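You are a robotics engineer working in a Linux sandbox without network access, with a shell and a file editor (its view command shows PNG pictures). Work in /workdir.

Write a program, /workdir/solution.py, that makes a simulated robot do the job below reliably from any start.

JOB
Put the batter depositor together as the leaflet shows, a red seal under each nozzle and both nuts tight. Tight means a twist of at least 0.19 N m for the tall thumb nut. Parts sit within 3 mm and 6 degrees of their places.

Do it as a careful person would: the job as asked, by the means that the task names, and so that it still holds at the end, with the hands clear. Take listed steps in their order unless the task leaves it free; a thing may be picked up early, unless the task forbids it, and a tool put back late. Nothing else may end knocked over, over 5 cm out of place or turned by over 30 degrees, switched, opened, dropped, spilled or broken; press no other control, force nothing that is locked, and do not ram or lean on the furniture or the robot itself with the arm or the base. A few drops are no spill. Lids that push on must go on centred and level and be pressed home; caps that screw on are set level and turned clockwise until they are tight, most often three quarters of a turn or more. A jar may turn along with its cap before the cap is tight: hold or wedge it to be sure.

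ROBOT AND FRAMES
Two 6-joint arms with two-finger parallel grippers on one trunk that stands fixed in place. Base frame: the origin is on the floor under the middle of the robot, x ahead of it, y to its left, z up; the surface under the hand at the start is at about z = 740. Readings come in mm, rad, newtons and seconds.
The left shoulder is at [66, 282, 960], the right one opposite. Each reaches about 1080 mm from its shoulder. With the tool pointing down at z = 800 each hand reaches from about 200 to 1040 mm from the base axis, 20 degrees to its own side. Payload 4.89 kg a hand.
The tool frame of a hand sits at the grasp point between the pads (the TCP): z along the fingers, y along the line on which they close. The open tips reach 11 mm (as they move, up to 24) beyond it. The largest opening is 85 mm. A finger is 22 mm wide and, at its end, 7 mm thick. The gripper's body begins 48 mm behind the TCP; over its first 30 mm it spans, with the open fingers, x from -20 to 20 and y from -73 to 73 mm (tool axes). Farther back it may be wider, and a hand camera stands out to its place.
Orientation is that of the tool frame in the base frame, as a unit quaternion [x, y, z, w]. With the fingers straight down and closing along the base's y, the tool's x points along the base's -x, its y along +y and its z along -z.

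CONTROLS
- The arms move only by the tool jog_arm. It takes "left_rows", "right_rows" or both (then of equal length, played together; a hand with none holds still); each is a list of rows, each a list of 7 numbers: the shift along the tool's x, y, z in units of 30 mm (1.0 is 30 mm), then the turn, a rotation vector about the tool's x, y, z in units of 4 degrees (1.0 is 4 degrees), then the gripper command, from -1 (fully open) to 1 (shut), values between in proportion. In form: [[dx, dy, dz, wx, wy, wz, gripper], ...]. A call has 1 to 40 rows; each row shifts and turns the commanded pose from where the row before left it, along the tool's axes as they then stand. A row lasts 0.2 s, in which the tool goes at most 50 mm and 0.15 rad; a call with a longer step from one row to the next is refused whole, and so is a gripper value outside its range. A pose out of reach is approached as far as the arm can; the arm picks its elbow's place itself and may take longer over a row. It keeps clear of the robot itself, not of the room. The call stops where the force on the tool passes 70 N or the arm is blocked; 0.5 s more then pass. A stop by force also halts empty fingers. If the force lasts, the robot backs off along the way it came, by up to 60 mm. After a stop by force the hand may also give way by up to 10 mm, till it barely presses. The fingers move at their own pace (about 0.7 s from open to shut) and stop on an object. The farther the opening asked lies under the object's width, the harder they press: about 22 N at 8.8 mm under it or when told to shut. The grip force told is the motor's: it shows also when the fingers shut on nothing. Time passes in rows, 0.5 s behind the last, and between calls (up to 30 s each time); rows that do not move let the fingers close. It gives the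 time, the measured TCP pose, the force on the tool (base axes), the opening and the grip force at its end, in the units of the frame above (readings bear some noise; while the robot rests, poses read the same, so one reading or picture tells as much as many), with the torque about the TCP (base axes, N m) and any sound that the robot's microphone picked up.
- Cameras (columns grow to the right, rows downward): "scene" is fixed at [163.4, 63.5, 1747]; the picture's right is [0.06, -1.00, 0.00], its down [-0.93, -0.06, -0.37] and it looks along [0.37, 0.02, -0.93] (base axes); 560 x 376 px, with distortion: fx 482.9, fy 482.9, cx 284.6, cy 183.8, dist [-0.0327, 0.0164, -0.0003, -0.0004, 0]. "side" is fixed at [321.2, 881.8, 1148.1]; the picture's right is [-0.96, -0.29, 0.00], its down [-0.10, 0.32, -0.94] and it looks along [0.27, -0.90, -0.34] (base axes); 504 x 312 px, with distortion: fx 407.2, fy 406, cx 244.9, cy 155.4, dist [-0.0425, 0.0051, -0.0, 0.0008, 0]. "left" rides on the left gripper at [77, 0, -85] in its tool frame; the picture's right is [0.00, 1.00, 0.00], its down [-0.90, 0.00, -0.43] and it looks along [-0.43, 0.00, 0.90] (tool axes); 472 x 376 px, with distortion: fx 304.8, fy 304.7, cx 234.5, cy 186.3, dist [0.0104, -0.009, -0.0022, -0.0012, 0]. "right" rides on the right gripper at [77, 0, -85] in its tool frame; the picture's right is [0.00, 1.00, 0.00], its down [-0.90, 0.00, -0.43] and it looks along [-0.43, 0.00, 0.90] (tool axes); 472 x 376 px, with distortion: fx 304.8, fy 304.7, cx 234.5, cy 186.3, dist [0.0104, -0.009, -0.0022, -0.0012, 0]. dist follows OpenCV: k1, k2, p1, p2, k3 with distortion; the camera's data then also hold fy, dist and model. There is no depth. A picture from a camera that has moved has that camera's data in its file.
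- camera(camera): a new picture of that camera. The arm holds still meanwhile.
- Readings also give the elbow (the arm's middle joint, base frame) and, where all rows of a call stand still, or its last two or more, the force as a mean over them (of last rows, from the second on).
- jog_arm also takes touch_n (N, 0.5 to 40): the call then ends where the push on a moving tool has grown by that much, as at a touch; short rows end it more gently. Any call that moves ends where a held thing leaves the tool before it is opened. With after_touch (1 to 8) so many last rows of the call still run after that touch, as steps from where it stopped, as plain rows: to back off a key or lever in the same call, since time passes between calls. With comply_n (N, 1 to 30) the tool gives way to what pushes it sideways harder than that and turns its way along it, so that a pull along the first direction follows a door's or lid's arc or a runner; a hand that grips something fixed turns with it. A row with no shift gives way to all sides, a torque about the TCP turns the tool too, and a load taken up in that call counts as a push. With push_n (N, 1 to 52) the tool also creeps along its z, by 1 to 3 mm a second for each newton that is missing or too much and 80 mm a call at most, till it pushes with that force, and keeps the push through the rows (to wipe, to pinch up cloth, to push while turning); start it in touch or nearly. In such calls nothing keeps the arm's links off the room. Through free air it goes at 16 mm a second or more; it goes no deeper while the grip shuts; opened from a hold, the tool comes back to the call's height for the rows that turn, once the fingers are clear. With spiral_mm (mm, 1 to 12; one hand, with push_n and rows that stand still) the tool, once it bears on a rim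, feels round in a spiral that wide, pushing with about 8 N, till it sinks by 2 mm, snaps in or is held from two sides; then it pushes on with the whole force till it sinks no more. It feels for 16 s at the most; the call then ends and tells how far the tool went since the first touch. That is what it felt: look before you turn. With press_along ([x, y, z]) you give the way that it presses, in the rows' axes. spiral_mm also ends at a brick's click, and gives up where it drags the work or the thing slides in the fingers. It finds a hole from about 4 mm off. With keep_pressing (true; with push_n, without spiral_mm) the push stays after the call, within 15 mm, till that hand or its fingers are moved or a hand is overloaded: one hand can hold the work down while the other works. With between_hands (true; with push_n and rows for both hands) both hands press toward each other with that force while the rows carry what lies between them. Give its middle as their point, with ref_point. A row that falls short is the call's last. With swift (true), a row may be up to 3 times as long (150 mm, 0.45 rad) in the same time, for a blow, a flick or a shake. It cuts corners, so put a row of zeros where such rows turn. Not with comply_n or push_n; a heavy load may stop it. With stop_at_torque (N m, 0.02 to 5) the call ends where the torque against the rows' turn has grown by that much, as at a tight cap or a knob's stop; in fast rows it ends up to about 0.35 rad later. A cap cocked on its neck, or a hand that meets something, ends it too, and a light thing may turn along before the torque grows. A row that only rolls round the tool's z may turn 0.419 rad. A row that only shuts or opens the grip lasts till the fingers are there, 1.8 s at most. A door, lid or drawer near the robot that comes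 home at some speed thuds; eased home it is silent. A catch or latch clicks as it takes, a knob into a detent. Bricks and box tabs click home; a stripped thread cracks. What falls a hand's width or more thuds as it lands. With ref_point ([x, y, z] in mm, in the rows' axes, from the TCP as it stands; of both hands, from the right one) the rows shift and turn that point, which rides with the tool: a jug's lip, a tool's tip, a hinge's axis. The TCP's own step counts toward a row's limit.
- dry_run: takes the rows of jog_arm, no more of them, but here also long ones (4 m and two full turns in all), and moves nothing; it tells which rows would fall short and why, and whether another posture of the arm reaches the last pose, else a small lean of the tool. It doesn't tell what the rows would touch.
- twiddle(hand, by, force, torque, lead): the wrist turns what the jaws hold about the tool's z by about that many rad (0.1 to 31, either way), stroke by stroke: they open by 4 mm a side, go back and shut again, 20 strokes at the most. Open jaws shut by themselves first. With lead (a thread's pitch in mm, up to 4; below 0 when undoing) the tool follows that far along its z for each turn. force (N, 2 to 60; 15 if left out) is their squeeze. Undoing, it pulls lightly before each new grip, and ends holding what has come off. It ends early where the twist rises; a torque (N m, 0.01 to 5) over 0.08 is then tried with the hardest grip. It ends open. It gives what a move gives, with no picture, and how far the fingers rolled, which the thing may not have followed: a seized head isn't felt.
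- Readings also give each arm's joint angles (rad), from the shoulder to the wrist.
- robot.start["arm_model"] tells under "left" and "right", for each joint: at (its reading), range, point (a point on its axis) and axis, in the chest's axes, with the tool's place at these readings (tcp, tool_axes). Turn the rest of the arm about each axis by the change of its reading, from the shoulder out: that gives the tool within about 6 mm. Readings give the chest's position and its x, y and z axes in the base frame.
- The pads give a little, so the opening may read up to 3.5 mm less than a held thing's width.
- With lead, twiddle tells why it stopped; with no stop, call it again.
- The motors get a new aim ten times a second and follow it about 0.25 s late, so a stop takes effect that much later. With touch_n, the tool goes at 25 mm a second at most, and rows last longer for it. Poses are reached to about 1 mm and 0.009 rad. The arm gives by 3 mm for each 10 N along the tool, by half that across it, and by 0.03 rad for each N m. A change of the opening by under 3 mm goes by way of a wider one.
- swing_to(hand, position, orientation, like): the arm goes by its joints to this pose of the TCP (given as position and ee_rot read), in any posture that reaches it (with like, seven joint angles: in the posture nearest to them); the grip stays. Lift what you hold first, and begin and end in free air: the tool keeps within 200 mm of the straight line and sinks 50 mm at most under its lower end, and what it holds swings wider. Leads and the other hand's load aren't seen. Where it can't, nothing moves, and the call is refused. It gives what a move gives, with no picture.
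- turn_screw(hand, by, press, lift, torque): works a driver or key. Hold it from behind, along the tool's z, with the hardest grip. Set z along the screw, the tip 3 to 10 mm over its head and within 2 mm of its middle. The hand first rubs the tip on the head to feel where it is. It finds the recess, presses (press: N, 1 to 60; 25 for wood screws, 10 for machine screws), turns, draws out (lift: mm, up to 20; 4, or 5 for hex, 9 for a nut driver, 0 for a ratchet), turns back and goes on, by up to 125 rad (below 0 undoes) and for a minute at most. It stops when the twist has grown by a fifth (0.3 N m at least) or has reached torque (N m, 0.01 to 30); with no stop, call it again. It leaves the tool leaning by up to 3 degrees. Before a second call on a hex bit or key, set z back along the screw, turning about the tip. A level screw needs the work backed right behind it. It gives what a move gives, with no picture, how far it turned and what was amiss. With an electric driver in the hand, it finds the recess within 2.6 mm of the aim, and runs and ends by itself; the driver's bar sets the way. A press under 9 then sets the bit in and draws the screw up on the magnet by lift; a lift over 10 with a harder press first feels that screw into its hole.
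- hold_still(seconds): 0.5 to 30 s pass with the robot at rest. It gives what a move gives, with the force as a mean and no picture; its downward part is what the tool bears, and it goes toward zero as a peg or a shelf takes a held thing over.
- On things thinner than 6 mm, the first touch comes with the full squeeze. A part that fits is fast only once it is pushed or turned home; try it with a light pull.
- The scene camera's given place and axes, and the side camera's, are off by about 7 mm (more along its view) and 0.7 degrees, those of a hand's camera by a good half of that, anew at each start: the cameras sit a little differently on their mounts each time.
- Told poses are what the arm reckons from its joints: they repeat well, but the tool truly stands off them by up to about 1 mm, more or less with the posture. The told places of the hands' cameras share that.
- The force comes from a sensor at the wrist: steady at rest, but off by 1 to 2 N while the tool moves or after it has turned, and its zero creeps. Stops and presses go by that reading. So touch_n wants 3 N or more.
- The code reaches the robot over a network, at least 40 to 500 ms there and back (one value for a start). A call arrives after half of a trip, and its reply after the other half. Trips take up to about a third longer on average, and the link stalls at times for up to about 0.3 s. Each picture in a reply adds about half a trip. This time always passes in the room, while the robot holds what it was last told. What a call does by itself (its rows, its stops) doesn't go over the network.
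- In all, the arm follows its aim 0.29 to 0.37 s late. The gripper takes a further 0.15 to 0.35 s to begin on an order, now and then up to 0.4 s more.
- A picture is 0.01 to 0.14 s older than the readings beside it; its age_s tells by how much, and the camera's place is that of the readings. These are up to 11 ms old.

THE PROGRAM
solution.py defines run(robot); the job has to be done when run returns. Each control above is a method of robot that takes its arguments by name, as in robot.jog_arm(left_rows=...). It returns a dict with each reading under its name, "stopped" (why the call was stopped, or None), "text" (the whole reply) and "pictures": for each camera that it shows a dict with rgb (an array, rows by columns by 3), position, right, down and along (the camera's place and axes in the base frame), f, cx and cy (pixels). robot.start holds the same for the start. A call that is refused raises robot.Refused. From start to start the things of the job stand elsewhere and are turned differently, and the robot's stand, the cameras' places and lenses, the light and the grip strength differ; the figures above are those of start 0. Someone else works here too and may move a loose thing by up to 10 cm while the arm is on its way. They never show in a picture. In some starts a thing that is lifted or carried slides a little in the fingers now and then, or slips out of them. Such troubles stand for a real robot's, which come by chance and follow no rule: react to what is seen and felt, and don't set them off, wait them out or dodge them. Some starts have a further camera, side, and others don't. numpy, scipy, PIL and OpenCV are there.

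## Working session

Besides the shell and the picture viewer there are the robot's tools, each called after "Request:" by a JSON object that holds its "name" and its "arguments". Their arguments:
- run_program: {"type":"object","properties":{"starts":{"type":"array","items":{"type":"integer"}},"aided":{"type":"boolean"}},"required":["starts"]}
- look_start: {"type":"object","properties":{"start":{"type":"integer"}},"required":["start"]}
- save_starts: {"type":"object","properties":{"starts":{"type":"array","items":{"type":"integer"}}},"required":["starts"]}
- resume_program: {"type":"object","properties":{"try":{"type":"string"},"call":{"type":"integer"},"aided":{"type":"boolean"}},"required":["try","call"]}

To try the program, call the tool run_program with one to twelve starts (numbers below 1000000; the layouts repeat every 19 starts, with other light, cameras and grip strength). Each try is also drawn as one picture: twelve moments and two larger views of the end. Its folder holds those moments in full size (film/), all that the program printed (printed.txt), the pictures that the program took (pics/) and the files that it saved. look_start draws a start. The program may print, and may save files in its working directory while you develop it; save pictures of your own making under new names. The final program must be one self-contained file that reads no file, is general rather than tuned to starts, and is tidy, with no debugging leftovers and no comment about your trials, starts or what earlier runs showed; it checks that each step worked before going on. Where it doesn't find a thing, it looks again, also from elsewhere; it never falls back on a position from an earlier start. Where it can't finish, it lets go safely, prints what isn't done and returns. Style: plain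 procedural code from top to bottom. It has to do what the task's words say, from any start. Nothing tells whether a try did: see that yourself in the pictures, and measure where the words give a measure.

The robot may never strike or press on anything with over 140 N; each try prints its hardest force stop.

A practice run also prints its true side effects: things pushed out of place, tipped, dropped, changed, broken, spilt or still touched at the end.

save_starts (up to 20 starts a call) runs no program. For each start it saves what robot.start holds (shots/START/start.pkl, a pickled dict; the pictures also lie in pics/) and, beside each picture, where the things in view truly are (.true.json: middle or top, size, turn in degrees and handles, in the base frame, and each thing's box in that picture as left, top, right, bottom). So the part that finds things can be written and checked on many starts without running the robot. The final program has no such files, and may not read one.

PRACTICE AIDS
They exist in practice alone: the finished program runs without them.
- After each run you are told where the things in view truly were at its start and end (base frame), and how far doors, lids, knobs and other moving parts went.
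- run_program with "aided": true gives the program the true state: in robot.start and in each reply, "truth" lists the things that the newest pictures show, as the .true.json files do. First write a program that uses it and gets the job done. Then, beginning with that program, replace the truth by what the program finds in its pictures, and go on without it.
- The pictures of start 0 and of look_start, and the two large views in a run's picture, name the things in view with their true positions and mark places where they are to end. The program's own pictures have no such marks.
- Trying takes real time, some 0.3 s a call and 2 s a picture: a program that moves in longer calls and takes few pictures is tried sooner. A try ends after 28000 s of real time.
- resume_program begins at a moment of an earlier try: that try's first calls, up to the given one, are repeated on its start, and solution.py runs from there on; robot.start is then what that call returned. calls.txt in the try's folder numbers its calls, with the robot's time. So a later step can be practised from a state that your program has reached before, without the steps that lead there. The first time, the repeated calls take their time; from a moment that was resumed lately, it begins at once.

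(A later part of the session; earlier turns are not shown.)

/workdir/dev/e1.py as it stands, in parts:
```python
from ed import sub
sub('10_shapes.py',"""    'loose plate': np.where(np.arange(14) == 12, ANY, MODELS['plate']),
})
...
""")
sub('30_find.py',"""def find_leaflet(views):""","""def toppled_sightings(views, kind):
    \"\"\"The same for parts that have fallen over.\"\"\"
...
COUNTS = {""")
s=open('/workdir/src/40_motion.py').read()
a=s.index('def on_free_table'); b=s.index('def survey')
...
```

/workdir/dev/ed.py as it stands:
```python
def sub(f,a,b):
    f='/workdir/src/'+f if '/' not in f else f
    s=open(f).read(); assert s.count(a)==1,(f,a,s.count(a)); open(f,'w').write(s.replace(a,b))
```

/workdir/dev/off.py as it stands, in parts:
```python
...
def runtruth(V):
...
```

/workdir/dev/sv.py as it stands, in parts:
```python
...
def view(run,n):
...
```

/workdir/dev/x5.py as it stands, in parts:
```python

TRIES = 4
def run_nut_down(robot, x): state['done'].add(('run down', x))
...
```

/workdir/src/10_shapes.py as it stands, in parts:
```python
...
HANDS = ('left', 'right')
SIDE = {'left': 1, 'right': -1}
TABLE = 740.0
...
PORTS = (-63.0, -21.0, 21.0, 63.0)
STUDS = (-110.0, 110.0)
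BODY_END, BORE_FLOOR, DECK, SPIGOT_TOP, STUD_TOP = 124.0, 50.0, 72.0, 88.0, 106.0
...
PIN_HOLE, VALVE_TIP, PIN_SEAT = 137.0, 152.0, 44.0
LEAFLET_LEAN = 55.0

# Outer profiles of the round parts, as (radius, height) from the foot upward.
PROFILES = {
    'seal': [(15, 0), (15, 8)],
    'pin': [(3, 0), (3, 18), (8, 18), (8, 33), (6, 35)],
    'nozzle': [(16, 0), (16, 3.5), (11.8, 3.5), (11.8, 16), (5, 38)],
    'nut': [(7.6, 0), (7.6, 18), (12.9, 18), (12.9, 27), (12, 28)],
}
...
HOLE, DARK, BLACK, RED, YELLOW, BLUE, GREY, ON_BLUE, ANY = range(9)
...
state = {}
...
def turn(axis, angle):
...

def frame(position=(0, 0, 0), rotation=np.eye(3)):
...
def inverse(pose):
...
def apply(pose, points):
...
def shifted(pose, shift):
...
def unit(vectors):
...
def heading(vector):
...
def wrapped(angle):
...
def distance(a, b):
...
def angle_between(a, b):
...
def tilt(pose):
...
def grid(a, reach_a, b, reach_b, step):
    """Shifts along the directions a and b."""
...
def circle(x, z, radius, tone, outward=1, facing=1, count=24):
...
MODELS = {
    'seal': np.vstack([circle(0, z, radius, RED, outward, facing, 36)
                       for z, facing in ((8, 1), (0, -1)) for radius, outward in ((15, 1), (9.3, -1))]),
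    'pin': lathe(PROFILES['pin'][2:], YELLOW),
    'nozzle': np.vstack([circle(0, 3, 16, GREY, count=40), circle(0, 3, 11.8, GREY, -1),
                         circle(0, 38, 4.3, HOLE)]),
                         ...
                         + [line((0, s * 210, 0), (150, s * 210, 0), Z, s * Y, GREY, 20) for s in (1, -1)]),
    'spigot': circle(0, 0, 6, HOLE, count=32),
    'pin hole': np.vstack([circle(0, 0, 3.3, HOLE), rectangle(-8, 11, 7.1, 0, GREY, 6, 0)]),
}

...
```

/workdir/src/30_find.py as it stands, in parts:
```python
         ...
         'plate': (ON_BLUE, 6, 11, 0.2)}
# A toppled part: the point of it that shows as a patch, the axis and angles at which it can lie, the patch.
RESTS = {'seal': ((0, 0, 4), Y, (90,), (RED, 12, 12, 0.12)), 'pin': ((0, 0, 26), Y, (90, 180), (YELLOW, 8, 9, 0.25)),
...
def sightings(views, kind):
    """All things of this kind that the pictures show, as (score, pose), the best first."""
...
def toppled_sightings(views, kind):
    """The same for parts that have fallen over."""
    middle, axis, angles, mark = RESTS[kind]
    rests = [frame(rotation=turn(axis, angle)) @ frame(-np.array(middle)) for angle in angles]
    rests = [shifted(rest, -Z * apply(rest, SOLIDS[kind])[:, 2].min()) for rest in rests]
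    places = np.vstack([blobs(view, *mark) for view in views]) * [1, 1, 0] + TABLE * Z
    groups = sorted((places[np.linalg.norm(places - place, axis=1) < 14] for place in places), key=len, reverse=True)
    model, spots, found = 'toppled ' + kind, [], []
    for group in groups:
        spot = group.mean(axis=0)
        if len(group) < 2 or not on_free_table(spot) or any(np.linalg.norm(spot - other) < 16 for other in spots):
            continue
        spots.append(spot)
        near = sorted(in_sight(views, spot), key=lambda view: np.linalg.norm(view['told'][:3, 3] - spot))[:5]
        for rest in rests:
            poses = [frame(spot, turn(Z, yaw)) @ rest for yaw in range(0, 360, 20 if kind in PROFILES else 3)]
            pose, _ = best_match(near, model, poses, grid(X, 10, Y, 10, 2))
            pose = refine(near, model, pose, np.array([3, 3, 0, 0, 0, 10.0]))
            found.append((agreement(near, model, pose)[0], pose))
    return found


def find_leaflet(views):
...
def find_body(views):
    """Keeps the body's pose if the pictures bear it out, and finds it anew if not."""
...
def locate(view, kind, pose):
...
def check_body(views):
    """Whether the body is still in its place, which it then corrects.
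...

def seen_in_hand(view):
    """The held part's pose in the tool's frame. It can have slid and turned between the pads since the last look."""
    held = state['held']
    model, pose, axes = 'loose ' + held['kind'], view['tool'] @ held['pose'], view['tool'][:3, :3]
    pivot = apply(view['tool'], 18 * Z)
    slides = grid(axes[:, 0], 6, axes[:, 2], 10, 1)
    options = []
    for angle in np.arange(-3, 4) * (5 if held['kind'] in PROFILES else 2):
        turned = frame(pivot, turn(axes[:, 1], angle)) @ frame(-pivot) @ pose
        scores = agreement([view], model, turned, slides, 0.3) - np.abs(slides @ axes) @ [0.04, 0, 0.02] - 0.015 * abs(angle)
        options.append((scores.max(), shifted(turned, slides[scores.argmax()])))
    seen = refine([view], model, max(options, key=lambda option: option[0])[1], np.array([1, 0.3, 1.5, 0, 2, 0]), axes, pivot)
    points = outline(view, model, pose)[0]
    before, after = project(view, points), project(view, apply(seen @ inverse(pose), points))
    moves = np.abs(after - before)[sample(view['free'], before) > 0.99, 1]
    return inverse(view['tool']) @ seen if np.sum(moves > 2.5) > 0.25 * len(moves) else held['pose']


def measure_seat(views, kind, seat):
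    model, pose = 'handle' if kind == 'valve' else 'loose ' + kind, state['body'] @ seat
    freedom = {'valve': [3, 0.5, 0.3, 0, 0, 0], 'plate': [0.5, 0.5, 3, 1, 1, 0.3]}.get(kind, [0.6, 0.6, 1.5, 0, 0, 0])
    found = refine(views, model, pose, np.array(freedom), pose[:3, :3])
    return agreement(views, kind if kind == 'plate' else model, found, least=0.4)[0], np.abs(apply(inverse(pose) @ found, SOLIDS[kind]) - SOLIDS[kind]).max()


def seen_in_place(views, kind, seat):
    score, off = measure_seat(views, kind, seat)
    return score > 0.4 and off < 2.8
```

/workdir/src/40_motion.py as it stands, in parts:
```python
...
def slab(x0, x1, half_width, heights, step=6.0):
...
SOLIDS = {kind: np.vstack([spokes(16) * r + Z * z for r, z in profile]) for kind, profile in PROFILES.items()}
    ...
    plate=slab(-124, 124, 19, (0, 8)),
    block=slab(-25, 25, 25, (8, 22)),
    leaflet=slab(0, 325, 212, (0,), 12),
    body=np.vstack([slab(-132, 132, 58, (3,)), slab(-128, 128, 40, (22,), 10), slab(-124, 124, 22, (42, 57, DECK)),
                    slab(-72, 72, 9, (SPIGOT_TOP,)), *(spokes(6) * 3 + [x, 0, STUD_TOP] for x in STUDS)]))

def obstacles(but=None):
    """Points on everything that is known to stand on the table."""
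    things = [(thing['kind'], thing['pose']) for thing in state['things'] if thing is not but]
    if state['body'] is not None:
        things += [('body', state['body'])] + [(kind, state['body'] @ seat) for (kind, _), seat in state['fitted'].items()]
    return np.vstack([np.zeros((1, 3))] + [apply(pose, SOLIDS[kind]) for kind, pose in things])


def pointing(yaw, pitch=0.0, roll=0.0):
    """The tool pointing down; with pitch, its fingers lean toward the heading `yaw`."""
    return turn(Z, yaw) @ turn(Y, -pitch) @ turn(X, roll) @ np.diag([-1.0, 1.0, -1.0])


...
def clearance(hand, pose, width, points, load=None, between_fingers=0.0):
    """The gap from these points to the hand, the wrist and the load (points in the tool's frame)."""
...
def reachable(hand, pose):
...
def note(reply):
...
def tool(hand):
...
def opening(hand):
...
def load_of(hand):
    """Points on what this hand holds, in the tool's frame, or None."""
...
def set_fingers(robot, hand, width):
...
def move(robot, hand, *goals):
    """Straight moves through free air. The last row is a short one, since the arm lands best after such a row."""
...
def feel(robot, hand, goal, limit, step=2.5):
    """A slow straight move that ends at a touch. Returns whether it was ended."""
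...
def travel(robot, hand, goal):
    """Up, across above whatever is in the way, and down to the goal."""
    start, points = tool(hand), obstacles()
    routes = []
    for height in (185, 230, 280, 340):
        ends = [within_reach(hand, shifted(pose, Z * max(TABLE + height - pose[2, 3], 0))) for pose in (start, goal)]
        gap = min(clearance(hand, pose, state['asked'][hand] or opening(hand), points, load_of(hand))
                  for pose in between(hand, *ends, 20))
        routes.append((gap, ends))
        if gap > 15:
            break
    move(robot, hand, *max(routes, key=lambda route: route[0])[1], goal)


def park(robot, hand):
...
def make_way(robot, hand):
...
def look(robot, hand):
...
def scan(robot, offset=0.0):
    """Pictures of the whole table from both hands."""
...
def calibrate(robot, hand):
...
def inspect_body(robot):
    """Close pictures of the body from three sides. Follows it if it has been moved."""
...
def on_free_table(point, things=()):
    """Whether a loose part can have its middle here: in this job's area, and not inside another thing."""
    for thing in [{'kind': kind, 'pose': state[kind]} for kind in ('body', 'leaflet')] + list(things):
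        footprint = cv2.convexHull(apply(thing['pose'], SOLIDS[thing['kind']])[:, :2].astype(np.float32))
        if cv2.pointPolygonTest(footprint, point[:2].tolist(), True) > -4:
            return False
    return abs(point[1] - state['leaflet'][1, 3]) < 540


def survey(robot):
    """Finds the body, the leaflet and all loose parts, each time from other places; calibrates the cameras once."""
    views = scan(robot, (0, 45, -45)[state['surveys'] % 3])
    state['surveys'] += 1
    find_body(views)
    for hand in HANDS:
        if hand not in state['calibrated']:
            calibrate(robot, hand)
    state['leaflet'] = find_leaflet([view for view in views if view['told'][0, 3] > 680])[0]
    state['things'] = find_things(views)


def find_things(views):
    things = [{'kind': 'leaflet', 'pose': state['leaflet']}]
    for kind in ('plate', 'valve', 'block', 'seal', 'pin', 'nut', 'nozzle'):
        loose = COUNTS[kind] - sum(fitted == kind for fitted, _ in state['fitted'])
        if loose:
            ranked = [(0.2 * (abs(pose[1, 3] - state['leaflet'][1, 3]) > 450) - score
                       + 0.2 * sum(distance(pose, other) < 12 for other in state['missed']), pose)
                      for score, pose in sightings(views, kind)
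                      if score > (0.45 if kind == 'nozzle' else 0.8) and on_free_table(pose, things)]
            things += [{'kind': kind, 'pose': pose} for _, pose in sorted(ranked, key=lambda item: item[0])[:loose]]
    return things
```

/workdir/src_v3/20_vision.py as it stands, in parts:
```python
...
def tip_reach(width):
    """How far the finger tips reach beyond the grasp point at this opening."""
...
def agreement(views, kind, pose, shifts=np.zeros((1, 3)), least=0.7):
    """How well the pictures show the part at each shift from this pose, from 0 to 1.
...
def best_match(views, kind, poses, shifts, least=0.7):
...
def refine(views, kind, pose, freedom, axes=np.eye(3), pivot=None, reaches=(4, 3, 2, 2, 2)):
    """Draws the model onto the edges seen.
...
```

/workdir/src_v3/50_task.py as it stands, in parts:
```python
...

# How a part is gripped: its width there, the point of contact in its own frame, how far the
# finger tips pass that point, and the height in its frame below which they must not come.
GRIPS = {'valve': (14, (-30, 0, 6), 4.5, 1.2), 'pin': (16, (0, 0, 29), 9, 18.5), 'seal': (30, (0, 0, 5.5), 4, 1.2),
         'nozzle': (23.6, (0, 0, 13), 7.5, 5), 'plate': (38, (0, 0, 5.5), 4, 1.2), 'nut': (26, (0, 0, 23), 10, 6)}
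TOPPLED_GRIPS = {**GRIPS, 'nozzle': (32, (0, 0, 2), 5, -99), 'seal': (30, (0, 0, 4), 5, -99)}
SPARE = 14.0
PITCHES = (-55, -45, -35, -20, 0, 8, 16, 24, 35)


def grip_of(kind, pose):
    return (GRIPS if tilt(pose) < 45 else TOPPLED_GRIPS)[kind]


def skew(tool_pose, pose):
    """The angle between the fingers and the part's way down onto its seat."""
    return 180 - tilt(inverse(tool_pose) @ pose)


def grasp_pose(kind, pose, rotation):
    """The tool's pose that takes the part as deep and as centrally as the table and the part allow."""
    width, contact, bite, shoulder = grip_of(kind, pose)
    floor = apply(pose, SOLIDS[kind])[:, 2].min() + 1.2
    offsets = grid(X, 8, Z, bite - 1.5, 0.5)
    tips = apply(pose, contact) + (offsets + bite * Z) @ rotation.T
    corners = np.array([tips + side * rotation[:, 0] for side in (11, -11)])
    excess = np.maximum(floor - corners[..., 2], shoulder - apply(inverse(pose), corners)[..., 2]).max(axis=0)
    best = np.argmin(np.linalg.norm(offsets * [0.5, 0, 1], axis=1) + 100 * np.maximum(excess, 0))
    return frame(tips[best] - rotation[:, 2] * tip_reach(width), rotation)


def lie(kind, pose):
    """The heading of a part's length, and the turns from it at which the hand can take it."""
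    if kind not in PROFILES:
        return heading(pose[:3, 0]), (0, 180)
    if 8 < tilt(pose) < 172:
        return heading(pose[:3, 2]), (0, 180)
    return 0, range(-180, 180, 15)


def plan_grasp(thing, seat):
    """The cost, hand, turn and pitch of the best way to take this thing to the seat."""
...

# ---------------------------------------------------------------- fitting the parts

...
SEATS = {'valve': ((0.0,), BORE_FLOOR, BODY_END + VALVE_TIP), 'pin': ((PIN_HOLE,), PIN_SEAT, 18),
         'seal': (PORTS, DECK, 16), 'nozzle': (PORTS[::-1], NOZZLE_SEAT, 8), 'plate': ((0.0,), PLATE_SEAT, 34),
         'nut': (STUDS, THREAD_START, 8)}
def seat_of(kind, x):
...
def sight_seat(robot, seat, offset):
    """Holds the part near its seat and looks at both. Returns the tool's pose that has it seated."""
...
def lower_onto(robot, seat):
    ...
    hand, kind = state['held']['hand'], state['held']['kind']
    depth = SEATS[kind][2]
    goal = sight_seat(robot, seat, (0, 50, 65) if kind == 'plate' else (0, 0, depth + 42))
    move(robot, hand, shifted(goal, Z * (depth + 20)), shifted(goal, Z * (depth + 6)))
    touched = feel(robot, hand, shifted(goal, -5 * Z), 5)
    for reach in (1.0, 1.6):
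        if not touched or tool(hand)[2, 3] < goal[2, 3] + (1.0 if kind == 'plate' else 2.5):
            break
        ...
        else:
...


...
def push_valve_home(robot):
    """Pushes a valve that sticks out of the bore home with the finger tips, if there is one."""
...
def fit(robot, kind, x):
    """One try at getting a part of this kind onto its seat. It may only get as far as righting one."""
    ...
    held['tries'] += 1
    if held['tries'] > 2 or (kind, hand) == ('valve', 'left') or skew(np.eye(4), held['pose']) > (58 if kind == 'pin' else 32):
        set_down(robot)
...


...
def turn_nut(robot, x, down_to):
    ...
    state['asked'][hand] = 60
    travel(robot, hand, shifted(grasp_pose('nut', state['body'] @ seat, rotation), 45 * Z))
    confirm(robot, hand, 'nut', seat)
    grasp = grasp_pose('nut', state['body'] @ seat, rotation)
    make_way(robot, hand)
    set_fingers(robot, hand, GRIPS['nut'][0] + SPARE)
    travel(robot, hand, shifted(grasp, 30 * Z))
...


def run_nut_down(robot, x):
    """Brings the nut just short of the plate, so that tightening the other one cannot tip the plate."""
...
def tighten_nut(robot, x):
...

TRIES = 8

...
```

```bash
cd /workdir/dev; cat o1; cat > t18.py <<'E'
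from sv import *
import re
MODELS['tip nozzle']=circle(0, 38, 4.3, HOLE)
MODELS['mix nozzle']=np.vstack([MODELS['loose nozzle'],circle(0, 38, 4.3, HOLE,count=72)])
R={}
for d in sorted(glob.glob('/workdir/runs/01[56]_*')):
    txt=open(d+'/log.txt').read(); run=d.split('/')[-1]; seen=set()
    for vs,k in re.findall(r'measure_seat \[(.*?)\] (\w+) <',txt):
        if vs in seen or (k!='nozzle' and ' ' not in vs): continue
        seen.add(vs)
        V=[view(run,int(n[1:])) for n in vs.split()]
        if len(V)>1: check_body(V)
        T=runtruth(V)
        for x in PORTS:
            pose=state['body']@seat_of('nozzle',x)
            if len(V)==1 and np.linalg.norm((pose-V[0]['tool'])[:2,3])>50: continue
            there=any(n=='nozzle' and np.linalg.norm(c-apply(pose,19*Z))<6 for n,c,t in T)
            for m in ('loose nozzle','tip nozzle','mix nozzle'):
                f=refine(V,m,pose,np.array([.6,.6,1.5,0,0,0]),pose[:3,:3])
                R.setdefault((m,len(V),there),[]).append([max(agreement([v],m,f,least=.4)[0] for v in V),distance(f,pose)])
for k,r in sorted(R.items()): print(k,len(r),np.percentile(r,[0,10,50,90,100],axis=0).T.round(2).tolist())
E
python3 t18.py
```

```text
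('loose nozzle', 1, False) 44 [[0.08, 0.22, 0.36, 0.52, 0.64], [0.43, 0.93, 2.59, 4.13, 5.18]]
('loose nozzle', 1, True) 94 [[0.45, 0.55, 0.74, 0.86, 0.9], [0.09, 0.25, 0.5, 0.87, 1.54]]
('loose nozzle', 3, False) 39 [[0.18, 0.21, 0.35, 0.4, 0.46], [0.31, 0.63, 4.84, 5.96, 6.65]]
('loose nozzle', 3, True) 105 [[0.52, 0.58, 0.64, 0.79, 0.81], [0.15, 0.27, 0.6, 1.18, 1.51]]
('mix nozzle', 1, False) 44 [[0.06, 0.23, 0.33, 0.45, 0.54], [0.43, 0.98, 2.34, 3.88, 5.14]]
('mix nozzle', 1, True) 94 [[0.61, 0.69, 0.83, 0.9, 0.93], [0.09, 0.32, 0.67, 1.17, 1.81]]
('mix nozzle', 3, False) 39 [[0.2, 0.24, 0.29, 0.36, 0.38], [0.26, 0.66, 1.99, 5.65, 6.98]]
('mix nozzle', 3, True) 105 [[0.65, 0.72, 0.75, 0.86, 0.88], [0.05, 0.24, 0.63, 1.08, 1.41]]
('tip nozzle', 1, False) 44 [[0.06, 0.16, 0.3, 0.39, 0.46], [0.13, 0.29, 0.8, 1.65, 2.2]]
('tip nozzle', 1, True) 94 [[0.73, 0.93, 0.98, 0.99, 0.99], [0.15, 0.26, 0.49, 0.78, 1.06]]
('tip nozzle', 3, False) 39 [[-0.01, 0.11, 0.33, 0.4, 0.49], [0.16, 0.26, 0.64, 1.52, 2.59]]
('tip nozzle', 3, True) 105 [[0.93, 0.94, 0.97, 0.98, 0.99], [0.12, 0.2, 0.51, 0.97, 1.29]]
```

```bash
cd /workdir/dev; cat o1; cat > e2.py <<'E'
from ed import sub
def block(f,a,b,new):
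    f='/workdir/src/'+f; s=open(f).read(); i=s.index(a); j=s.index(b,i) if b else len(s); open(f,'w').write(s[:i]+new+s[j:])
sub('10_shapes.py',"""    'spigot': circle(0, 0, 6, HOLE, count=32),
""","""    'spigot': circle(0, 0, 6, HOLE, count=32),
    'nozzle tip': circle(0, 38, 4.3, HOLE),
""")
sub('30_find.py',"""20 if kind in PROFILES else 3)]
            pose, _ = best_match(near, model, poses, grid(X, 10, Y, 10, 2))
            pose = refine(near, model, pose, np.array([3, 3, 0, 0, 0, 10.0]))""","""20 if kind in PROFILES else 5)]
            pose, _ = best_match(near, model, poses, grid(X, 10, Y, 10, 2))
            pose = refine(near, model, pose, np.array([3, 3, 0, 0, 0, 10.0]), pivot=spot)""")
block('30_find.py','def seen_in_hand',None,'''def seen_in_hand(view):
    """The held part's pose in the tool's frame. It can have slid and turned between the pads since the last look."""
    held = state['held']
    model, pose, axes = 'loose ' + held['kind'], view['tool'] @ held['pose'], view['tool'][:3, :3]
    pivot, slides = apply(view['tool'], 18 * Z), grid(X, 0, Z, 14, 0.5)
    options = []
    for angle in np.arange(-3, 4) * (8 if held['kind'] in PROFILES else 2):
        turned = frame(pivot, turn(axes[:, 1], angle)) @ frame(-pivot) @ pose
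        scores = agreement([view], model, turned, slides, 0.3) - 0.006 * np.abs(slides[:, 2]) - 0.015 * abs(angle)
        options.append((scores.max(), shifted(turned, slides[scores.argmax()])))
    seen = max(options, key=lambda option: option[0])[1]
    seen = refine([view], model, seen, np.array([0.15, 0.3, 1.5, 0, 0.5, 0]), axes, pivot, (2, 2, 2))
    moved = distance(seen, pose) > 1.8 or angle_between(seen, pose) > (7 if held['kind'] in PROFILES else 1.5)
    return inverse(view['tool']) @ seen if moved else held['pose']


# What shows that a part is on its seat: the model, its least score, the freedom of the fit, and how far off it may seem.
SIGNS = {'valve': ('handle', 0.45, (3, 0.5, 0.3, 0, 0, 0), 3.5), 'pin': ('pin', 0.45, (0.6, 0.6, 1.5, 0, 0, 0), 4),
         'seal': ('loose seal', 0.42, (0.6, 0.6, 1.5, 0, 0, 0), 4), 'nozzle': ('nozzle tip', 0.62, (1, 1, 1.5, 0, 0, 0), 2.8),
         'plate': ('plate', 0.4, (0.5, 0.5, 3, 1, 1, 0.3), 2.5), 'nut': ('loose nut', 0.45, (0.6, 0.6, 1.5, 0, 0, 0), 4)}


def seen_near_seat(views, kind, seat):
    """The pose of the part that shows at this seat, or None."""
    model, least, freedom, _ = SIGNS[kind]
    pose = state['body'] @ seat
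    pose = refine(views, 'loose plate' if kind == 'plate' else model, pose, np.array(freedom), pose[:3, :3])
    return pose if max(agreement([view], model, pose, least=0.4)[0] for view in views) > least else None


def seen_in_place(views, kind, seat):
    pose = seen_near_seat(views, kind, seat)
    if pose is None:
        return False
    errors = apply(inverse(state['body'] @ seat) @ pose, SOLIDS[kind]) - SOLIDS[kind]
    return np.abs(errors).max() < SIGNS[kind][3]
''')
block('40_motion.py','def survey',None,'''def find_things(views):
    """The leaflet, the pin block and the loose parts. Where too few are clearly upright, it seeks toppled ones too."""
    things = [{'kind': 'leaflet', 'pose': state['leaflet']}]
    for kind, count in COUNTS.items():
        loose = count - sum(fitted == kind for fitted, _ in state['fitted'])
        if not loose:
            continue
        found = [(score - (0.55 if kind == 'nozzle' else 0.85), pose) for score, pose in sightings(views, kind)]
        if kind in RESTS and len(likeliest(kind, found, things, 0.2 if kind == 'nozzle' else 0.05)) < loose:
            found += [(score - RESTS[kind][4], pose) for score, pose in toppled_sightings(views, kind)]
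        things += likeliest(kind, found, things, -0.06)[:loose]
    return things


def likeliest(kind, found, things, least):
    """The sightings that can all be true, best first. Far ones, and those that proved false before, come last."""
    def rank(sighting):
        margin, pose = sighting
        return (0.2 * (abs(pose[1, 3] - state['leaflet'][1, 3]) > 450) - margin
                + 0.15 * sum(distance(pose, other) < 12 and abs(tilt(pose) - tilt(other)) < 8 for other in state['missed']))

    chosen = []
    for margin, pose in sorted(found, key=rank):
        if margin > least and on_free_table(apply(pose, SOLIDS[kind].mean(axis=0)), things + chosen):
            chosen.append({'kind': kind, 'pose': pose})
    return chosen


def survey(robot):
    """Pictures of the table, each time from other places. Finds the body and the leaflet; calibrates the cameras once."""
    views = scan(robot, (0, 45, -45)[state['surveys'] % 3])
    state['surveys'] += 1
    find_body(views)
    for hand in HANDS:
        if hand not in state['calibrated']:
            calibrate(robot, hand)
    state['leaflet'] = find_leaflet([view for view in views if view['told'][0, 3] > 680])[0]
    return views
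''')
block('30_find.py','# A toppled part: the point','FLAT = ','''# A toppled part: the point of it that shows as a patch, the axis and angles at which it can lie, the patch,
# and the score that such a part reaches at the least.
RESTS = {'seal': ((0, 0, 4), Y, (90,), (RED, 12, 12, 0.12), 0.7),
         'pin': ((0, 0, 26), Y, (90, 180), (YELLOW, 8, 9, 0.25), 0.55),
         'nozzle': ((0, 0, 12), Y, (109,), (GREY, 12, 16, 0.03), 0.48),
         'nut': ((0, 0, 18), Y, (74, 90, 180), (DARK, 12, 14, 0.3), 0.72),
         'valve': ((-139, 0, 14), X, (90, 180, 270), (DARK, 18, 17, 0.3), 0.65)}
COUNTS = {'plate': 1, 'valve': 1, 'block': 1, 'seal': 4, 'pin': 1, 'nut': 2, 'nozzle': 4}
''')
sub('30_find.py','middle, axis, angles, mark = RESTS[kind]','middle, axis, angles, mark, _ = RESTS[kind]')
E
python3 e2.py; cat >> ed.py <<'E'
def block(f,a,b,new):
    f='/workdir/src/'+f; s=open(f).read(); i=s.index(a); j=s.index(b,i) if b else len(s); open(f,'w').write(s[:i]+new+s[j:])
E
cat t9.py t10.py
```

```text
from sv import *
for s in (1,2,3,5,8,10,11,12,15,16,17,18):
    reset(); state.update(body=None,missed=[],things=[])
    d=f'/workdir/runs/007_start{s}/'
    t0=time.time()
    V=[oldview(f,'left' if 'left' in f else 'right') for f in sorted(glob.glob(d+'sv_*.pkl'))]
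    find_body(V); b=state['body']; T=truth(s); t=[x for x in T if x[0]=='body'][0]
    print(s,['%.2f'%support(V,'body',b@frame(d*X)) for d in (0,-42,42)],(b[:2,3]-t[1][:2]).round(1),round(wrapped(2*(heading(b[:3,0])-t[2]))/2,1),end=' ')
    for h in HANDS:
        e,b=solve_mount(h,[oldview(d+f'cal_{h}_{k:02d}.pkl',h) for k in range(7)],state['body']); state['calibrated'][h]=b[2,3]; state['body']=b; print(round(e,2),end=' ')
    state['leaflet']=find_leaflet([v for v in V if v['told'][0,3]>680])[0]
    th=find_things(V); state['things']=th
    print(len(th),[(x['kind'],x['pose'][:2,3].round()) for x in th[1:] if min([np.hypot(*(c-x['pose'][:3,3])[:2]) for n,c,y in T if n==x['kind']]+[99])>2.5],'t%.0f'%(time.time()-t0))
    pickle.dump(dict(state),open(f'st_{s}.pkl','wb'))
from off import *
print([x for x in truth(10) if x[0]=='block'],[x for x in truth(15) if x[0]=='valve'])
for s in range(19):
    reset(); T=truth(s)
    if glob.glob(f'st_{s}.pkl'): state.update(pickle.load(open(f'st_{s}.pkl','rb')))
    else:
        th=[]
        for n,c,y in T:
            if n=='body': state['body']=frame([c[0],c[1],TABLE],turn(Z,y if np.sin(np.radians(y))>0 else y+180))
            elif n in COUNTS: th.append({'kind':n,'pose':frame([c[0],c[1],TABLE],turn(Z,y+(180 if n=='valve' else 0)))})
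            elif 'leaflet' in n: th.append({'kind':'leaflet','pose':frame([c[0]-93,c[1],TABLE+2],turn(Y,-55))}); state['leaflet']=th[-1]['pose']
        state['things']=th
    if s in (1,2): print([ (t['kind'],t['pose'][:3,3],heading(t['pose'][:3,0])) for t in state['things'] if t['kind'] in('valve','leaflet')],[x for x in T if x[0]=='valve' or 'leaflet' in x[0]])
    print('==',s,len(state['things']),'body',state['body'][:2,3].round(),round(heading(state['body'][:3,0])),end=' ')
    for kind in SEATS:
        for x in SEATS[kind][0]:
            seat=seat_of(kind,x)
            plans=[(plan_grasp(t,seat),t) for t in state['things'] if t['kind']==kind]
            if not plans: print('NO',kind,end=' '); continue
            (cost,hand,yaw,pitch),thing=min(plans,key=lambda p:p[0][0])
            if hand is None: print('UNREACH',kind,end=' '); continue
            g=grasp_pose(kind,thing['pose'],pointing(lie(kind,thing['pose'])[0]+yaw,pitch))
            gap=clearance(hand,g,GRIPS[kind][0]+SPARE,obstacles(but=thing))
            state['held']={'hand':hand,'kind':kind,'pose':inverse(g)@thing['pose'],'width':GRIPS[kind][0]}
            state['things']=[o for o in state['things'] if o is not thing]
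            try:
                t=plan_seat(seat); p=state['body']@t@inverse(state['held']['pose']); sg=clearance(hand,shifted(p,8*Z),GRIPS[kind][0]+12,obstacles(),between_fingers=GRIPS[kind][0])
                ex='' 
                if kind=='valve':
                    ex=str([tuple(np.round(posture(hand,shifted(p,-d*state['body'][:3,0]))[::2]).astype(int).tolist()) for d in (291,120)]) if hand=='right' else '(via left)'
                else:
                    a=wrapped(heading(-p[:3,0])-heading(state['body'][:3,0])+90)
                    if abs(a+90*SIDE[hand])>1: ex+='[sw%.0f]'%a
                    if sg<3: ex+='[sg%.0f]'%sg
            except RuntimeError as e: ex='!!'+str(e)
            print(f"{kind[:3]}:{hand[0]}"+(f"p{pitch}" if pitch else '')+(f"g{gap:.0f}" if gap<10 else '')+ex,end=' ')
            state['fitted'][kind,x]=seat
    for x in STUDS:
        seat=seat_of('nut',x); hand='left' if (state['body']@seat)[1,3]>0 else 'right'
        g=grasp_pose('nut',state['body']@seat,pointing(heading(state['body'][:3,0])-90-90*SIDE[hand])); print(hand[0],np.round(posture(hand,g)),end='')
    print()
```

```bash
cd /workdir/dev; cat > e3.py <<'E'
from ed import sub, block
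sub('40_motion.py',"0.55 if kind == 'nozzle' else 0.85","0.55 if kind == 'nozzle' else 0.86")
sub('30_find.py',"'valve': ((-139, 0, 14), X, (90","'valve': ((-139, 0, 14), unit(291 * X - 8 * Z), (90")
sub('40_motion.py',"leaflet=slab(0, 325, 212, (0,), 12),","leaflet=np.vstack([slab(0, 325, 212, (0,), 12), slab(0, 30, 212, (0,), 5)]),")
block('40_motion.py','def obstacles','def pointing','''def obstacles(but=None):
    """Points on everything that is known to stand on the table, and a fence toward the next job's things."""
    things = [(thing['kind'], thing['pose']) for thing in state['things'] if thing is not but]
    if state['body'] is not None:
        things += [('body', state['body'])] + [(kind, state['body'] @ seat) for (kind, _), seat in state['fitted'].items()]
    if state['leaflet'] is not None:
        things.append(('fence', frame(state['leaflet'][:3, 3] - (AREA + 35) * Y)))
    return np.vstack([np.zeros((1, 3))] + [apply(pose, SOLIDS[kind]) for kind, pose in things])


''')
sub('40_motion.py',"    block=slab(-25, 25, 25, (8, 22)),\n","    block=slab(-25, 25, 25, (8, 22)),\n    fence=slab(-500, 200, 5, (40, 80, 120, 160), 30),\n")
sub('40_motion.py',"state['leaflet'][1, 3]) < 540","state['leaflet'][1, 3]) < AREA")
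sub('40_motion.py',"state['leaflet'][1, 3]) > 450","state['leaflet'][1, 3]) > AREA - 90")
sub('10_shapes.py',"LEAFLET_LEAN = 55.0\n","LEAFLET_LEAN = 55.0\n# How far this job's part of the table reaches to each side of the leaflet's middle.\nAREA = 540.0\n")
sub('40_motion.py',"""    for height in (185, 230, 280, 340):
""","""    for height in (185, 230, 280, 340) if load_of(hand) is None else (110, 150, 185, 230, 280, 340):
""")
sub('40_motion.py',"        if gap > 15:\n","        if gap > 20:\n")
block('50_task.py','# How a part is gripped','# ---------------------------------------------------------------- fitting','''# How a part is gripped: its width there, the point of contact in its own frame, how far the
# finger tips pass that point, and the height in its frame below which they must not come.
GRIPS = {'valve': (14, (-30, 0, 6), 4.5, 1.2), 'pin': (16, (0, 0, 29), 9, 18.5), 'seal': (30, (0, 0, 5.5), 4, 1.2),
         'nozzle': (23.6, (0, 0, 13), 7.5, 5), 'plate': (38, (0, 0, 5.5), 4, 1.2), 'nut': (26, (0, 0, 23), 10, 6)}
TOPPLED_GRIPS = {**GRIPS, 'valve': (13, (-30, 0, 6), 4.5, -99), 'seal': (30, (0, 0, 4), 5, -99),
                 'nozzle': (32, (0, 0, 2), 5, -99)}
# How much wider than the part the fingers open: as a rule, and where room is short.
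SPARES = (14.0, 7.0)
PITCHES = (-55, -45, -35, -20, 0, 8, 16, 24, 35)


def skew(in_hand):
    """The angle between the fingers and the part's way down onto its seat."""
    return 180 - tilt(in_hand)


def righting_pitch(in_hand):
    """The tool's pitch at which the held part stands upright."""
    return np.degrees(np.arctan2(-in_hand[0, 2], -in_hand[2, 2]))


def grasp_pose(kind, pose, rotation, grip):
    """The tool's pose that takes the part as deep and as centrally as the table and the part allow."""
    width, contact, bite, shoulder = grip
    floor = apply(pose, SOLIDS[kind])[:, 2].min() + 1.2
    offsets = grid(X, 8, Z, bite - 1.5, 0.5)
    tips = apply(pose, contact) + (offsets + bite * Z) @ rotation.T
    corners = np.array([tips + side * rotation[:, 0] for side in (11, -11)])
    excess = np.maximum(floor - corners[..., 2], shoulder - apply(inverse(pose), corners)[..., 2]).max(axis=0)
    best = np.argmin(np.linalg.norm(offsets * [0.5, 0, 1], axis=1) + 100 * np.maximum(excess, 0))
    return frame(tips[best] - rotation[:, 2] * tip_reach(width), rotation)


def lying(kind, pose):
    return kind in PROFILES and 8 < tilt(pose) < 172


def course(kind, pose):
    """The heading of a part's length."""
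    return heading(pose[:3, 2]) if lying(kind, pose) else 0 if kind in PROFILES else heading(pose[:3, 0])


def ways_to_take(kind, pose):
    """Grips, turns from the part's course and pitches, each with a cost for how ill it then sits in the hand."""
    ways = []
    turns = range(-180, 180, 15) if kind in PROFILES and not lying(kind, pose) else (0, 180)
    for yaw, pitch in itertools.product(turns, PITCHES):
        grip = (GRIPS if tilt(pose) < 45 else TOPPLED_GRIPS)[kind]
        if tilt(pose) > 45 and kind in PROFILES:
            needed = righting_pitch(frame(rotation=pointing(course(kind, pose) + yaw, pitch).T) @ pose)
            ways.append((grip, yaw, pitch, abs(needed) + 2 * abs(needed - np.clip(needed, PITCHES[0], PITCHES[-1]))))
        elif abs(pitch) < 25:
            ways.append((grip, yaw, pitch, 1.5 * abs(pitch)))
    if lying(kind, pose):
        length = PROFILES[kind][-1][1]
        ways += [((length, (0, 0, 0.6 * length), 5, -99), yaw, pitch, 400 + abs(pitch))
                 for yaw in (90, -90) for pitch in (-20, 0, 20)]
    return ways


def plan_grasp(thing, seat):
    """The cost, hand, grip, turn, pitch and opening of the best way to take this thing to the seat."""
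    kind, pose, points = thing['kind'], thing['pose'], obstacles(but=thing)
    above_seat = frame(apply(state['body'] @ seat, 90 * Z), pointing(0))
    options = []
    for hand, (grip, yaw, pitch, cost) in itertools.product(HANDS, ways_to_take(kind, pose)):
        grasp = grasp_pose(kind, pose, pointing(course(kind, pose) + yaw, pitch), grip)
        path = [grasp, grasp @ frame(-45 * Z), shifted(grasp, 50 * Z)]
        if not all(reachable(hand, stop) for stop in path):
            continue
        cost += (0 if reachable(hand, above_seat) and (kind, hand) != ('valve', 'left') else 100)
        cost += 80 * sum(distance(grasp, other) < 10 and angle_between(grasp, other) < 20 for other in state['blocked'])
        cost += abs(wrapped(course(kind, pose) + yaw + 60 * SIDE[hand])) / 20
        cost -= SIDE[hand] * np.clip(pose[1, 3] - state['body'][1, 3], -150, 150) / 15
        straddled = grip[0] if pose[2, 3] > TABLE + DECK else 0
        for spare in SPARES:
            gap = min(clearance(hand, stop, grip[0] + spare, points, None, straddled) for stop in path[:3 if pitch else 1])
            if gap > 0:
                options.append((cost + 3 * max(15 - gap, 0) + 40 * max(4 - gap, 0) + 5 * (SPARES[0] - spare),
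                                hand, grip, yaw, pitch, grip[0] + spare))
            if gap > 4:
                break
    return min(options, default=(np.inf,))


def squared_up(kind, in_hand, contact):
    """The part's pose in the tool's frame once the pads have centred it and turned it parallel to them."""
    axis, centre = in_hand[:3, 2], apply(in_hand, contact)
    across = axis if abs(axis[1]) > 0.7 else unit(Y - axis * axis[1]) if kind in PROFILES else in_hand[:3, 1]
    swing = Rotation.from_rotvec(np.cross(across * np.sign(across[1]), Y)).as_matrix()
    return frame(centre * [1, 0, 1], swing) @ frame(-centre) @ in_hand


def pick(robot, kind, seat):
    plans = [(plan_grasp(thing, seat), thing) for thing in state['things'] if thing['kind'] == kind]
    if not plans:
        raise RuntimeError(f'no loose {kind} is in sight')
    plan, thing = min(plans, key=lambda item: item[0][0])
    if plan[0] == np.inf:
        state['missed'].append(thing['pose'])
        raise RuntimeError(f'no hand can get at the {kind}')
    _, hand, grip, yaw, pitch, wide = plan
    make_way(robot, hand)
    state['asked'][hand] = wide
    pose, width = thing['pose'], grip[0]
    travel(robot, hand, grasp_pose(kind, pose, pointing(course(kind, pose) + yaw, pitch), grip) @ frame(-45 * Z))
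    upright = tilt(pose) < 45
    pose, score = locate(look(robot, hand), kind if upright else 'toppled ' + kind, pose)
    if score < (0.35 if not upright else 0.45 if kind in PROFILES else 0.6):
        state['missed'].append(thing['pose'])
        raise RuntimeError(f'the {kind} is not where it was')
    grasp = grasp_pose(kind, pose, pointing(course(kind, pose) + yaw, pitch), grip)
    move(robot, hand, grasp @ frame(-36 * Z))
    if feel(robot, hand, grasp, 6, 4):
        state['blocked'].append(grasp)
        move(robot, hand, grasp @ frame(-45 * Z))
        raise RuntimeError(f'the fingers met something beside the {kind}')
    set_fingers(robot, hand, 0)
    if not width - 5 < opening(hand) < width + 2:
        state['missed'].append(thing['pose'])
        set_fingers(robot, hand, wide)
        move(robot, hand, grasp @ frame(-45 * Z))
        raise RuntimeError(f'the fingers missed the {kind}')
    in_hand = squared_up(kind, inverse(tool(hand)) @ pose, grip[1])
    state['held'] = {'hand': hand, 'kind': kind, 'pose': in_hand, 'width': width, 'tries': 0}
    state['things'] = [other for other in state['things'] if other is not thing]


def let_go(robot):
    hand = state['held']['hand']
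    set_fingers(robot, hand, state['held']['width'] + 12)
    state['held'] = None
    move(robot, hand, tool(hand) @ frame(-50 * Z))


def set_down(robot):
    """Puts the held part on a free spot of the table, as upright as the hand can turn it."""
    held, points = state['held'], obstacles()
    hand, kind = held['hand'], held['kind']

    def awry(lean):
        part = frame(rotation=pointing(0, *lean)) @ held['pose']
        return tilt(part) + 0.3 * abs(lean[0]) + (0 if kind in PROFILES else 300 * abs(part[2, 0]))

    lean = min(itertools.product(range(PITCHES[0], PITCHES[-1] + 1), (0, 55, -55) if kind == 'valve' else (0,)), key=awry)
    ends = np.vstack([load_of(hand), *([[11 * side, 0, tip_reach(held['width'])], [0, 85 * side, -42]] for side in (1, -1))])
    middle = np.array([state['leaflet'][0, 3] - 270, state['leaflet'][1, 3], TABLE])
    options = []
    for spot, yaw in itertools.product(middle + grid(X, 160, Y, 320, 32), range(-135, 180, 45)):
        rotation = pointing(yaw, *lean)
        pose = frame(spot - (ends @ rotation[2]).min() * Z, rotation)
        if all(reachable(hand, stop) for stop in (pose, shifted(pose, 60 * Z), pose @ frame(-50 * Z))):
            gap = min(clearance(hand, pose, held['width'] + 12, points, load_of(hand)),
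                      clearance(hand, pose @ frame(-50 * Z), held['width'] + 12, points))
            room = np.linalg.norm(points - spot, axis=1).min()
            options.append((10 * max(25 - gap, 0) + max(110 - room, 0) + abs(spot[1]) / 8
                            + abs(wrapped(yaw + 90 * SIDE[hand])) / 10, pose))
    pose = min(options, key=lambda option: option[0])[1]
    travel(robot, hand, shifted(pose, 25 * Z))
    feel(robot, hand, shifted(pose, -10 * Z), 4)
    let_go(robot)
    state['unsure'] = True


''')
sub('50_task.py',"""    goal = sight_seat(robot, seat, (0, 50, 65) if kind == 'plate' else (0, 0, depth + 42))
    move(robot, hand, shifted(goal, Z * (depth + 20)), shifted(goal, Z * (depth + 6)))
    touched = feel(robot, hand, shifted(goal, -5 * Z), 5)
    for reach in (1.0, 1.6):
""","""    goal = sight_seat(robot, seat, {'plate': (0, 50, 65), 'nut': (-seat[0, 3], 0, 60)}.get(kind, (0, 0, depth + 42)))
    move(robot, hand, shifted(goal, Z * max(depth + 20, 45)), shifted(goal, Z * (depth + 8)))
    touched = feel(robot, hand, shifted(goal, -9 * Z), 5)
    for reach in (1.0, 1.6, 0.8, 1.3) if kind == 'plate' else (1.0, 1.6):
""")
sub('50_task.py',"skew(np.eye(4), held['pose'])","skew(held['pose'])")
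sub('50_task.py',"shifted(grasp_pose('nut', state['body'] @ seat, rotation), 45 * Z)","shifted(grasp_pose('nut', state['body'] @ seat, rotation, GRIPS['nut']), 45 * Z)")
sub('50_task.py',"grasp = grasp_pose('nut', state['body'] @ seat, rotation)","grasp = grasp_pose('nut', state['body'] @ seat, rotation, GRIPS['nut'])")
sub('50_task.py',"GRIPS['nut'][0] + SPARE)","GRIPS['nut'][0] + SPARES[0])")
block('50_task.py','TRIES = 8',None,'''STEPS = [(kind, x) for kind in SEATS for x in SEATS[kind][0]]
STEPS += [('run down', STUDS[1]), ('tight', STUDS[0]), ('tight', STUDS[1])]
TRIES = 20


def review_seats(robot, kind):
    """Finds out which seats of the work in hand are filled. Returns the plate as a loose thing if it hangs."""
    if kind == 'valve':
        push_valve_home(robot)
    views, hanging = inspect_body(robot), []
    for part in ('nozzle', 'plate') if kind == 'plate' else (kind if kind in SEATS else 'nut',):
        for x in SEATS[part][0]:
            seat = state['fitted'].get((part, x), seat_of(part, x))
            pose = seen_near_seat(views, part, seat)
            if seen_in_place(views, part, seat):
                state['fitted'][part, x] = seat
            elif pose is None:
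                state['fitted'].pop((part, x), None)
            elif part == 'plate':
                hanging.append({'kind': part, 'pose': pose})
    return hanging


def take_stock(robot, kind):
    """At the start and after a trouble: finds out what is held and where everything is."""
    note(robot.hold_still(seconds=1.0))
    held = state['held']
    if held is not None and opening(held['hand']) < min(held['width'] - 8, 8):
        print(f'The {held["kind"]} has slipped out of the fingers.')
        state['held'] = None
    if state['held'] is not None:
        inspect_body(robot)
    else:
        begun = state['leaflet'] is not None
        views = survey(robot)
        hanging = review_seats(robot, kind) if begun else []
        state['things'] = find_things(views) + hanging
    state['unsure'] = False


def steps_left():
    return [step for step in STEPS if step not in state['fitted'] and step not in state['done']]


def finish(robot):
    """Lets go of what is still held, takes a last look at finished work, and takes the hands away."""
    if state['held'] is not None:
        set_down(robot)
    if not steps_left():
        views = inspect_body(robot)
        for (kind, x), seat in state['fitted'].items():
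            if kind != 'seal' and not seen_in_place(views, kind, seat):
                print(f'The last look does not confirm the {kind} at {x:+.0f} mm.')
    for hand in HANDS:
        park(robot, hand)


def run(robot):
    state.update(readings=dict(robot.start), mount={hand: np.eye(4) for hand in HANDS}, calibrated={},
                 wood={hand: [] for hand in HANDS}, asked={hand: 85 for hand in HANDS}, held=None, body=None,
                 leaflet=None, things=[], missed=[], blocked=[], fitted={}, done=set(), surveys=0, unsure=True)
    tries = dict.fromkeys(STEPS, 0)
    while steps_left() and tries[steps_left()[0]] < TRIES:
        kind, x = steps_left()[0]
        tries[kind, x] += 1
        try:
            if state['unsure']:
                take_stock(robot, kind)
            elif kind == 'run down':
                run_nut_down(robot, x)
            elif kind == 'tight':
                tighten_nut(robot, x)
            else:
                fit(robot, kind, x)
        except (RuntimeError, robot.Refused) as trouble:
            print(f'Trouble: {trouble}.')
            state['unsure'] = True
    try:
        finish(robot)
    except (RuntimeError, robot.Refused) as trouble:
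        print(f'Trouble while finishing: {trouble}.')
    undone = ', '.join(f'{kind} at {x:+.0f} mm' for kind, x in steps_left())
    print(f'Not done: {undone}.' if undone else 'The depositor is put together and both nuts are tight.')
''')
E
python3 e3.py; sed -i 's/TRIES = 4/TRIES = 12/' x5.py; sed -i 's/measure_seat/seen_in_place plan_grasp_/' trace.py
python3 - <<'E'
s=open('t10.py').read()
s=s.replace("(cost,hand,yaw,pitch),thing=","(cost,hand,grip,yaw,pitch,wide),thing=").replace("pointing(lie(kind,thing['pose'])[0]+yaw,pitch))","pointing(course(kind,thing['pose'])+yaw,pitch),grip)").replace("GRIPS[kind][0]+SPARE","wide").replace("    if s in (1,2): print","    state['blocked']=[]\n    if 0: print").replace("""if gap<10 else '')+ex""","""if gap<10 else '')+('N' if wide-grip[0]<10 else '')+ex""")
open('t10.py','w').write(s)
s=open('summ.py').read()
s=s.replace("""m=re.search(r'measure_seat \\[(.*?)\\] (\\w+) .*-> \\[(\\S+) (\\S+)\\]',l)""","""m=re.search(r'seen_in_place \\[(.*?)\\] (\\w+) .*-> (\\w+)',l)""")
s=s.replace("""[{m[3][1:]} {float(m[4]):.1f}]\"""","""{m[3][0]}\"""")
s=s.replace("        if ' ! ' in l:","""        m=re.search(r'#(\\d+) locate v(\\d+) toppled (\\w+) (<.*?>) -> \\[(<.*?>) (\\S+)\\]',l)
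        if m: out+=f"\\n#{m[1]} v{m[2]} TOPPLED {m[3]} {m[4]} {m[5]} {m[6]}"
        if '> set_down' in l: out+=' SETDOWN'; goal=None
        if ' ! ' in l:""")
open('summ.py','w').write(s)
E
cat o1; (time python3 t10.py > o2 2>&1 & time python3 t9.py; wait); cut -c1-230 o2
```

```text
Still running in the background as job /tmp/bash_jobs.1000/833d6927c938 (pid 4428).
real	1m13.018s
user	0m40.930s
sys	0m3.225s
```

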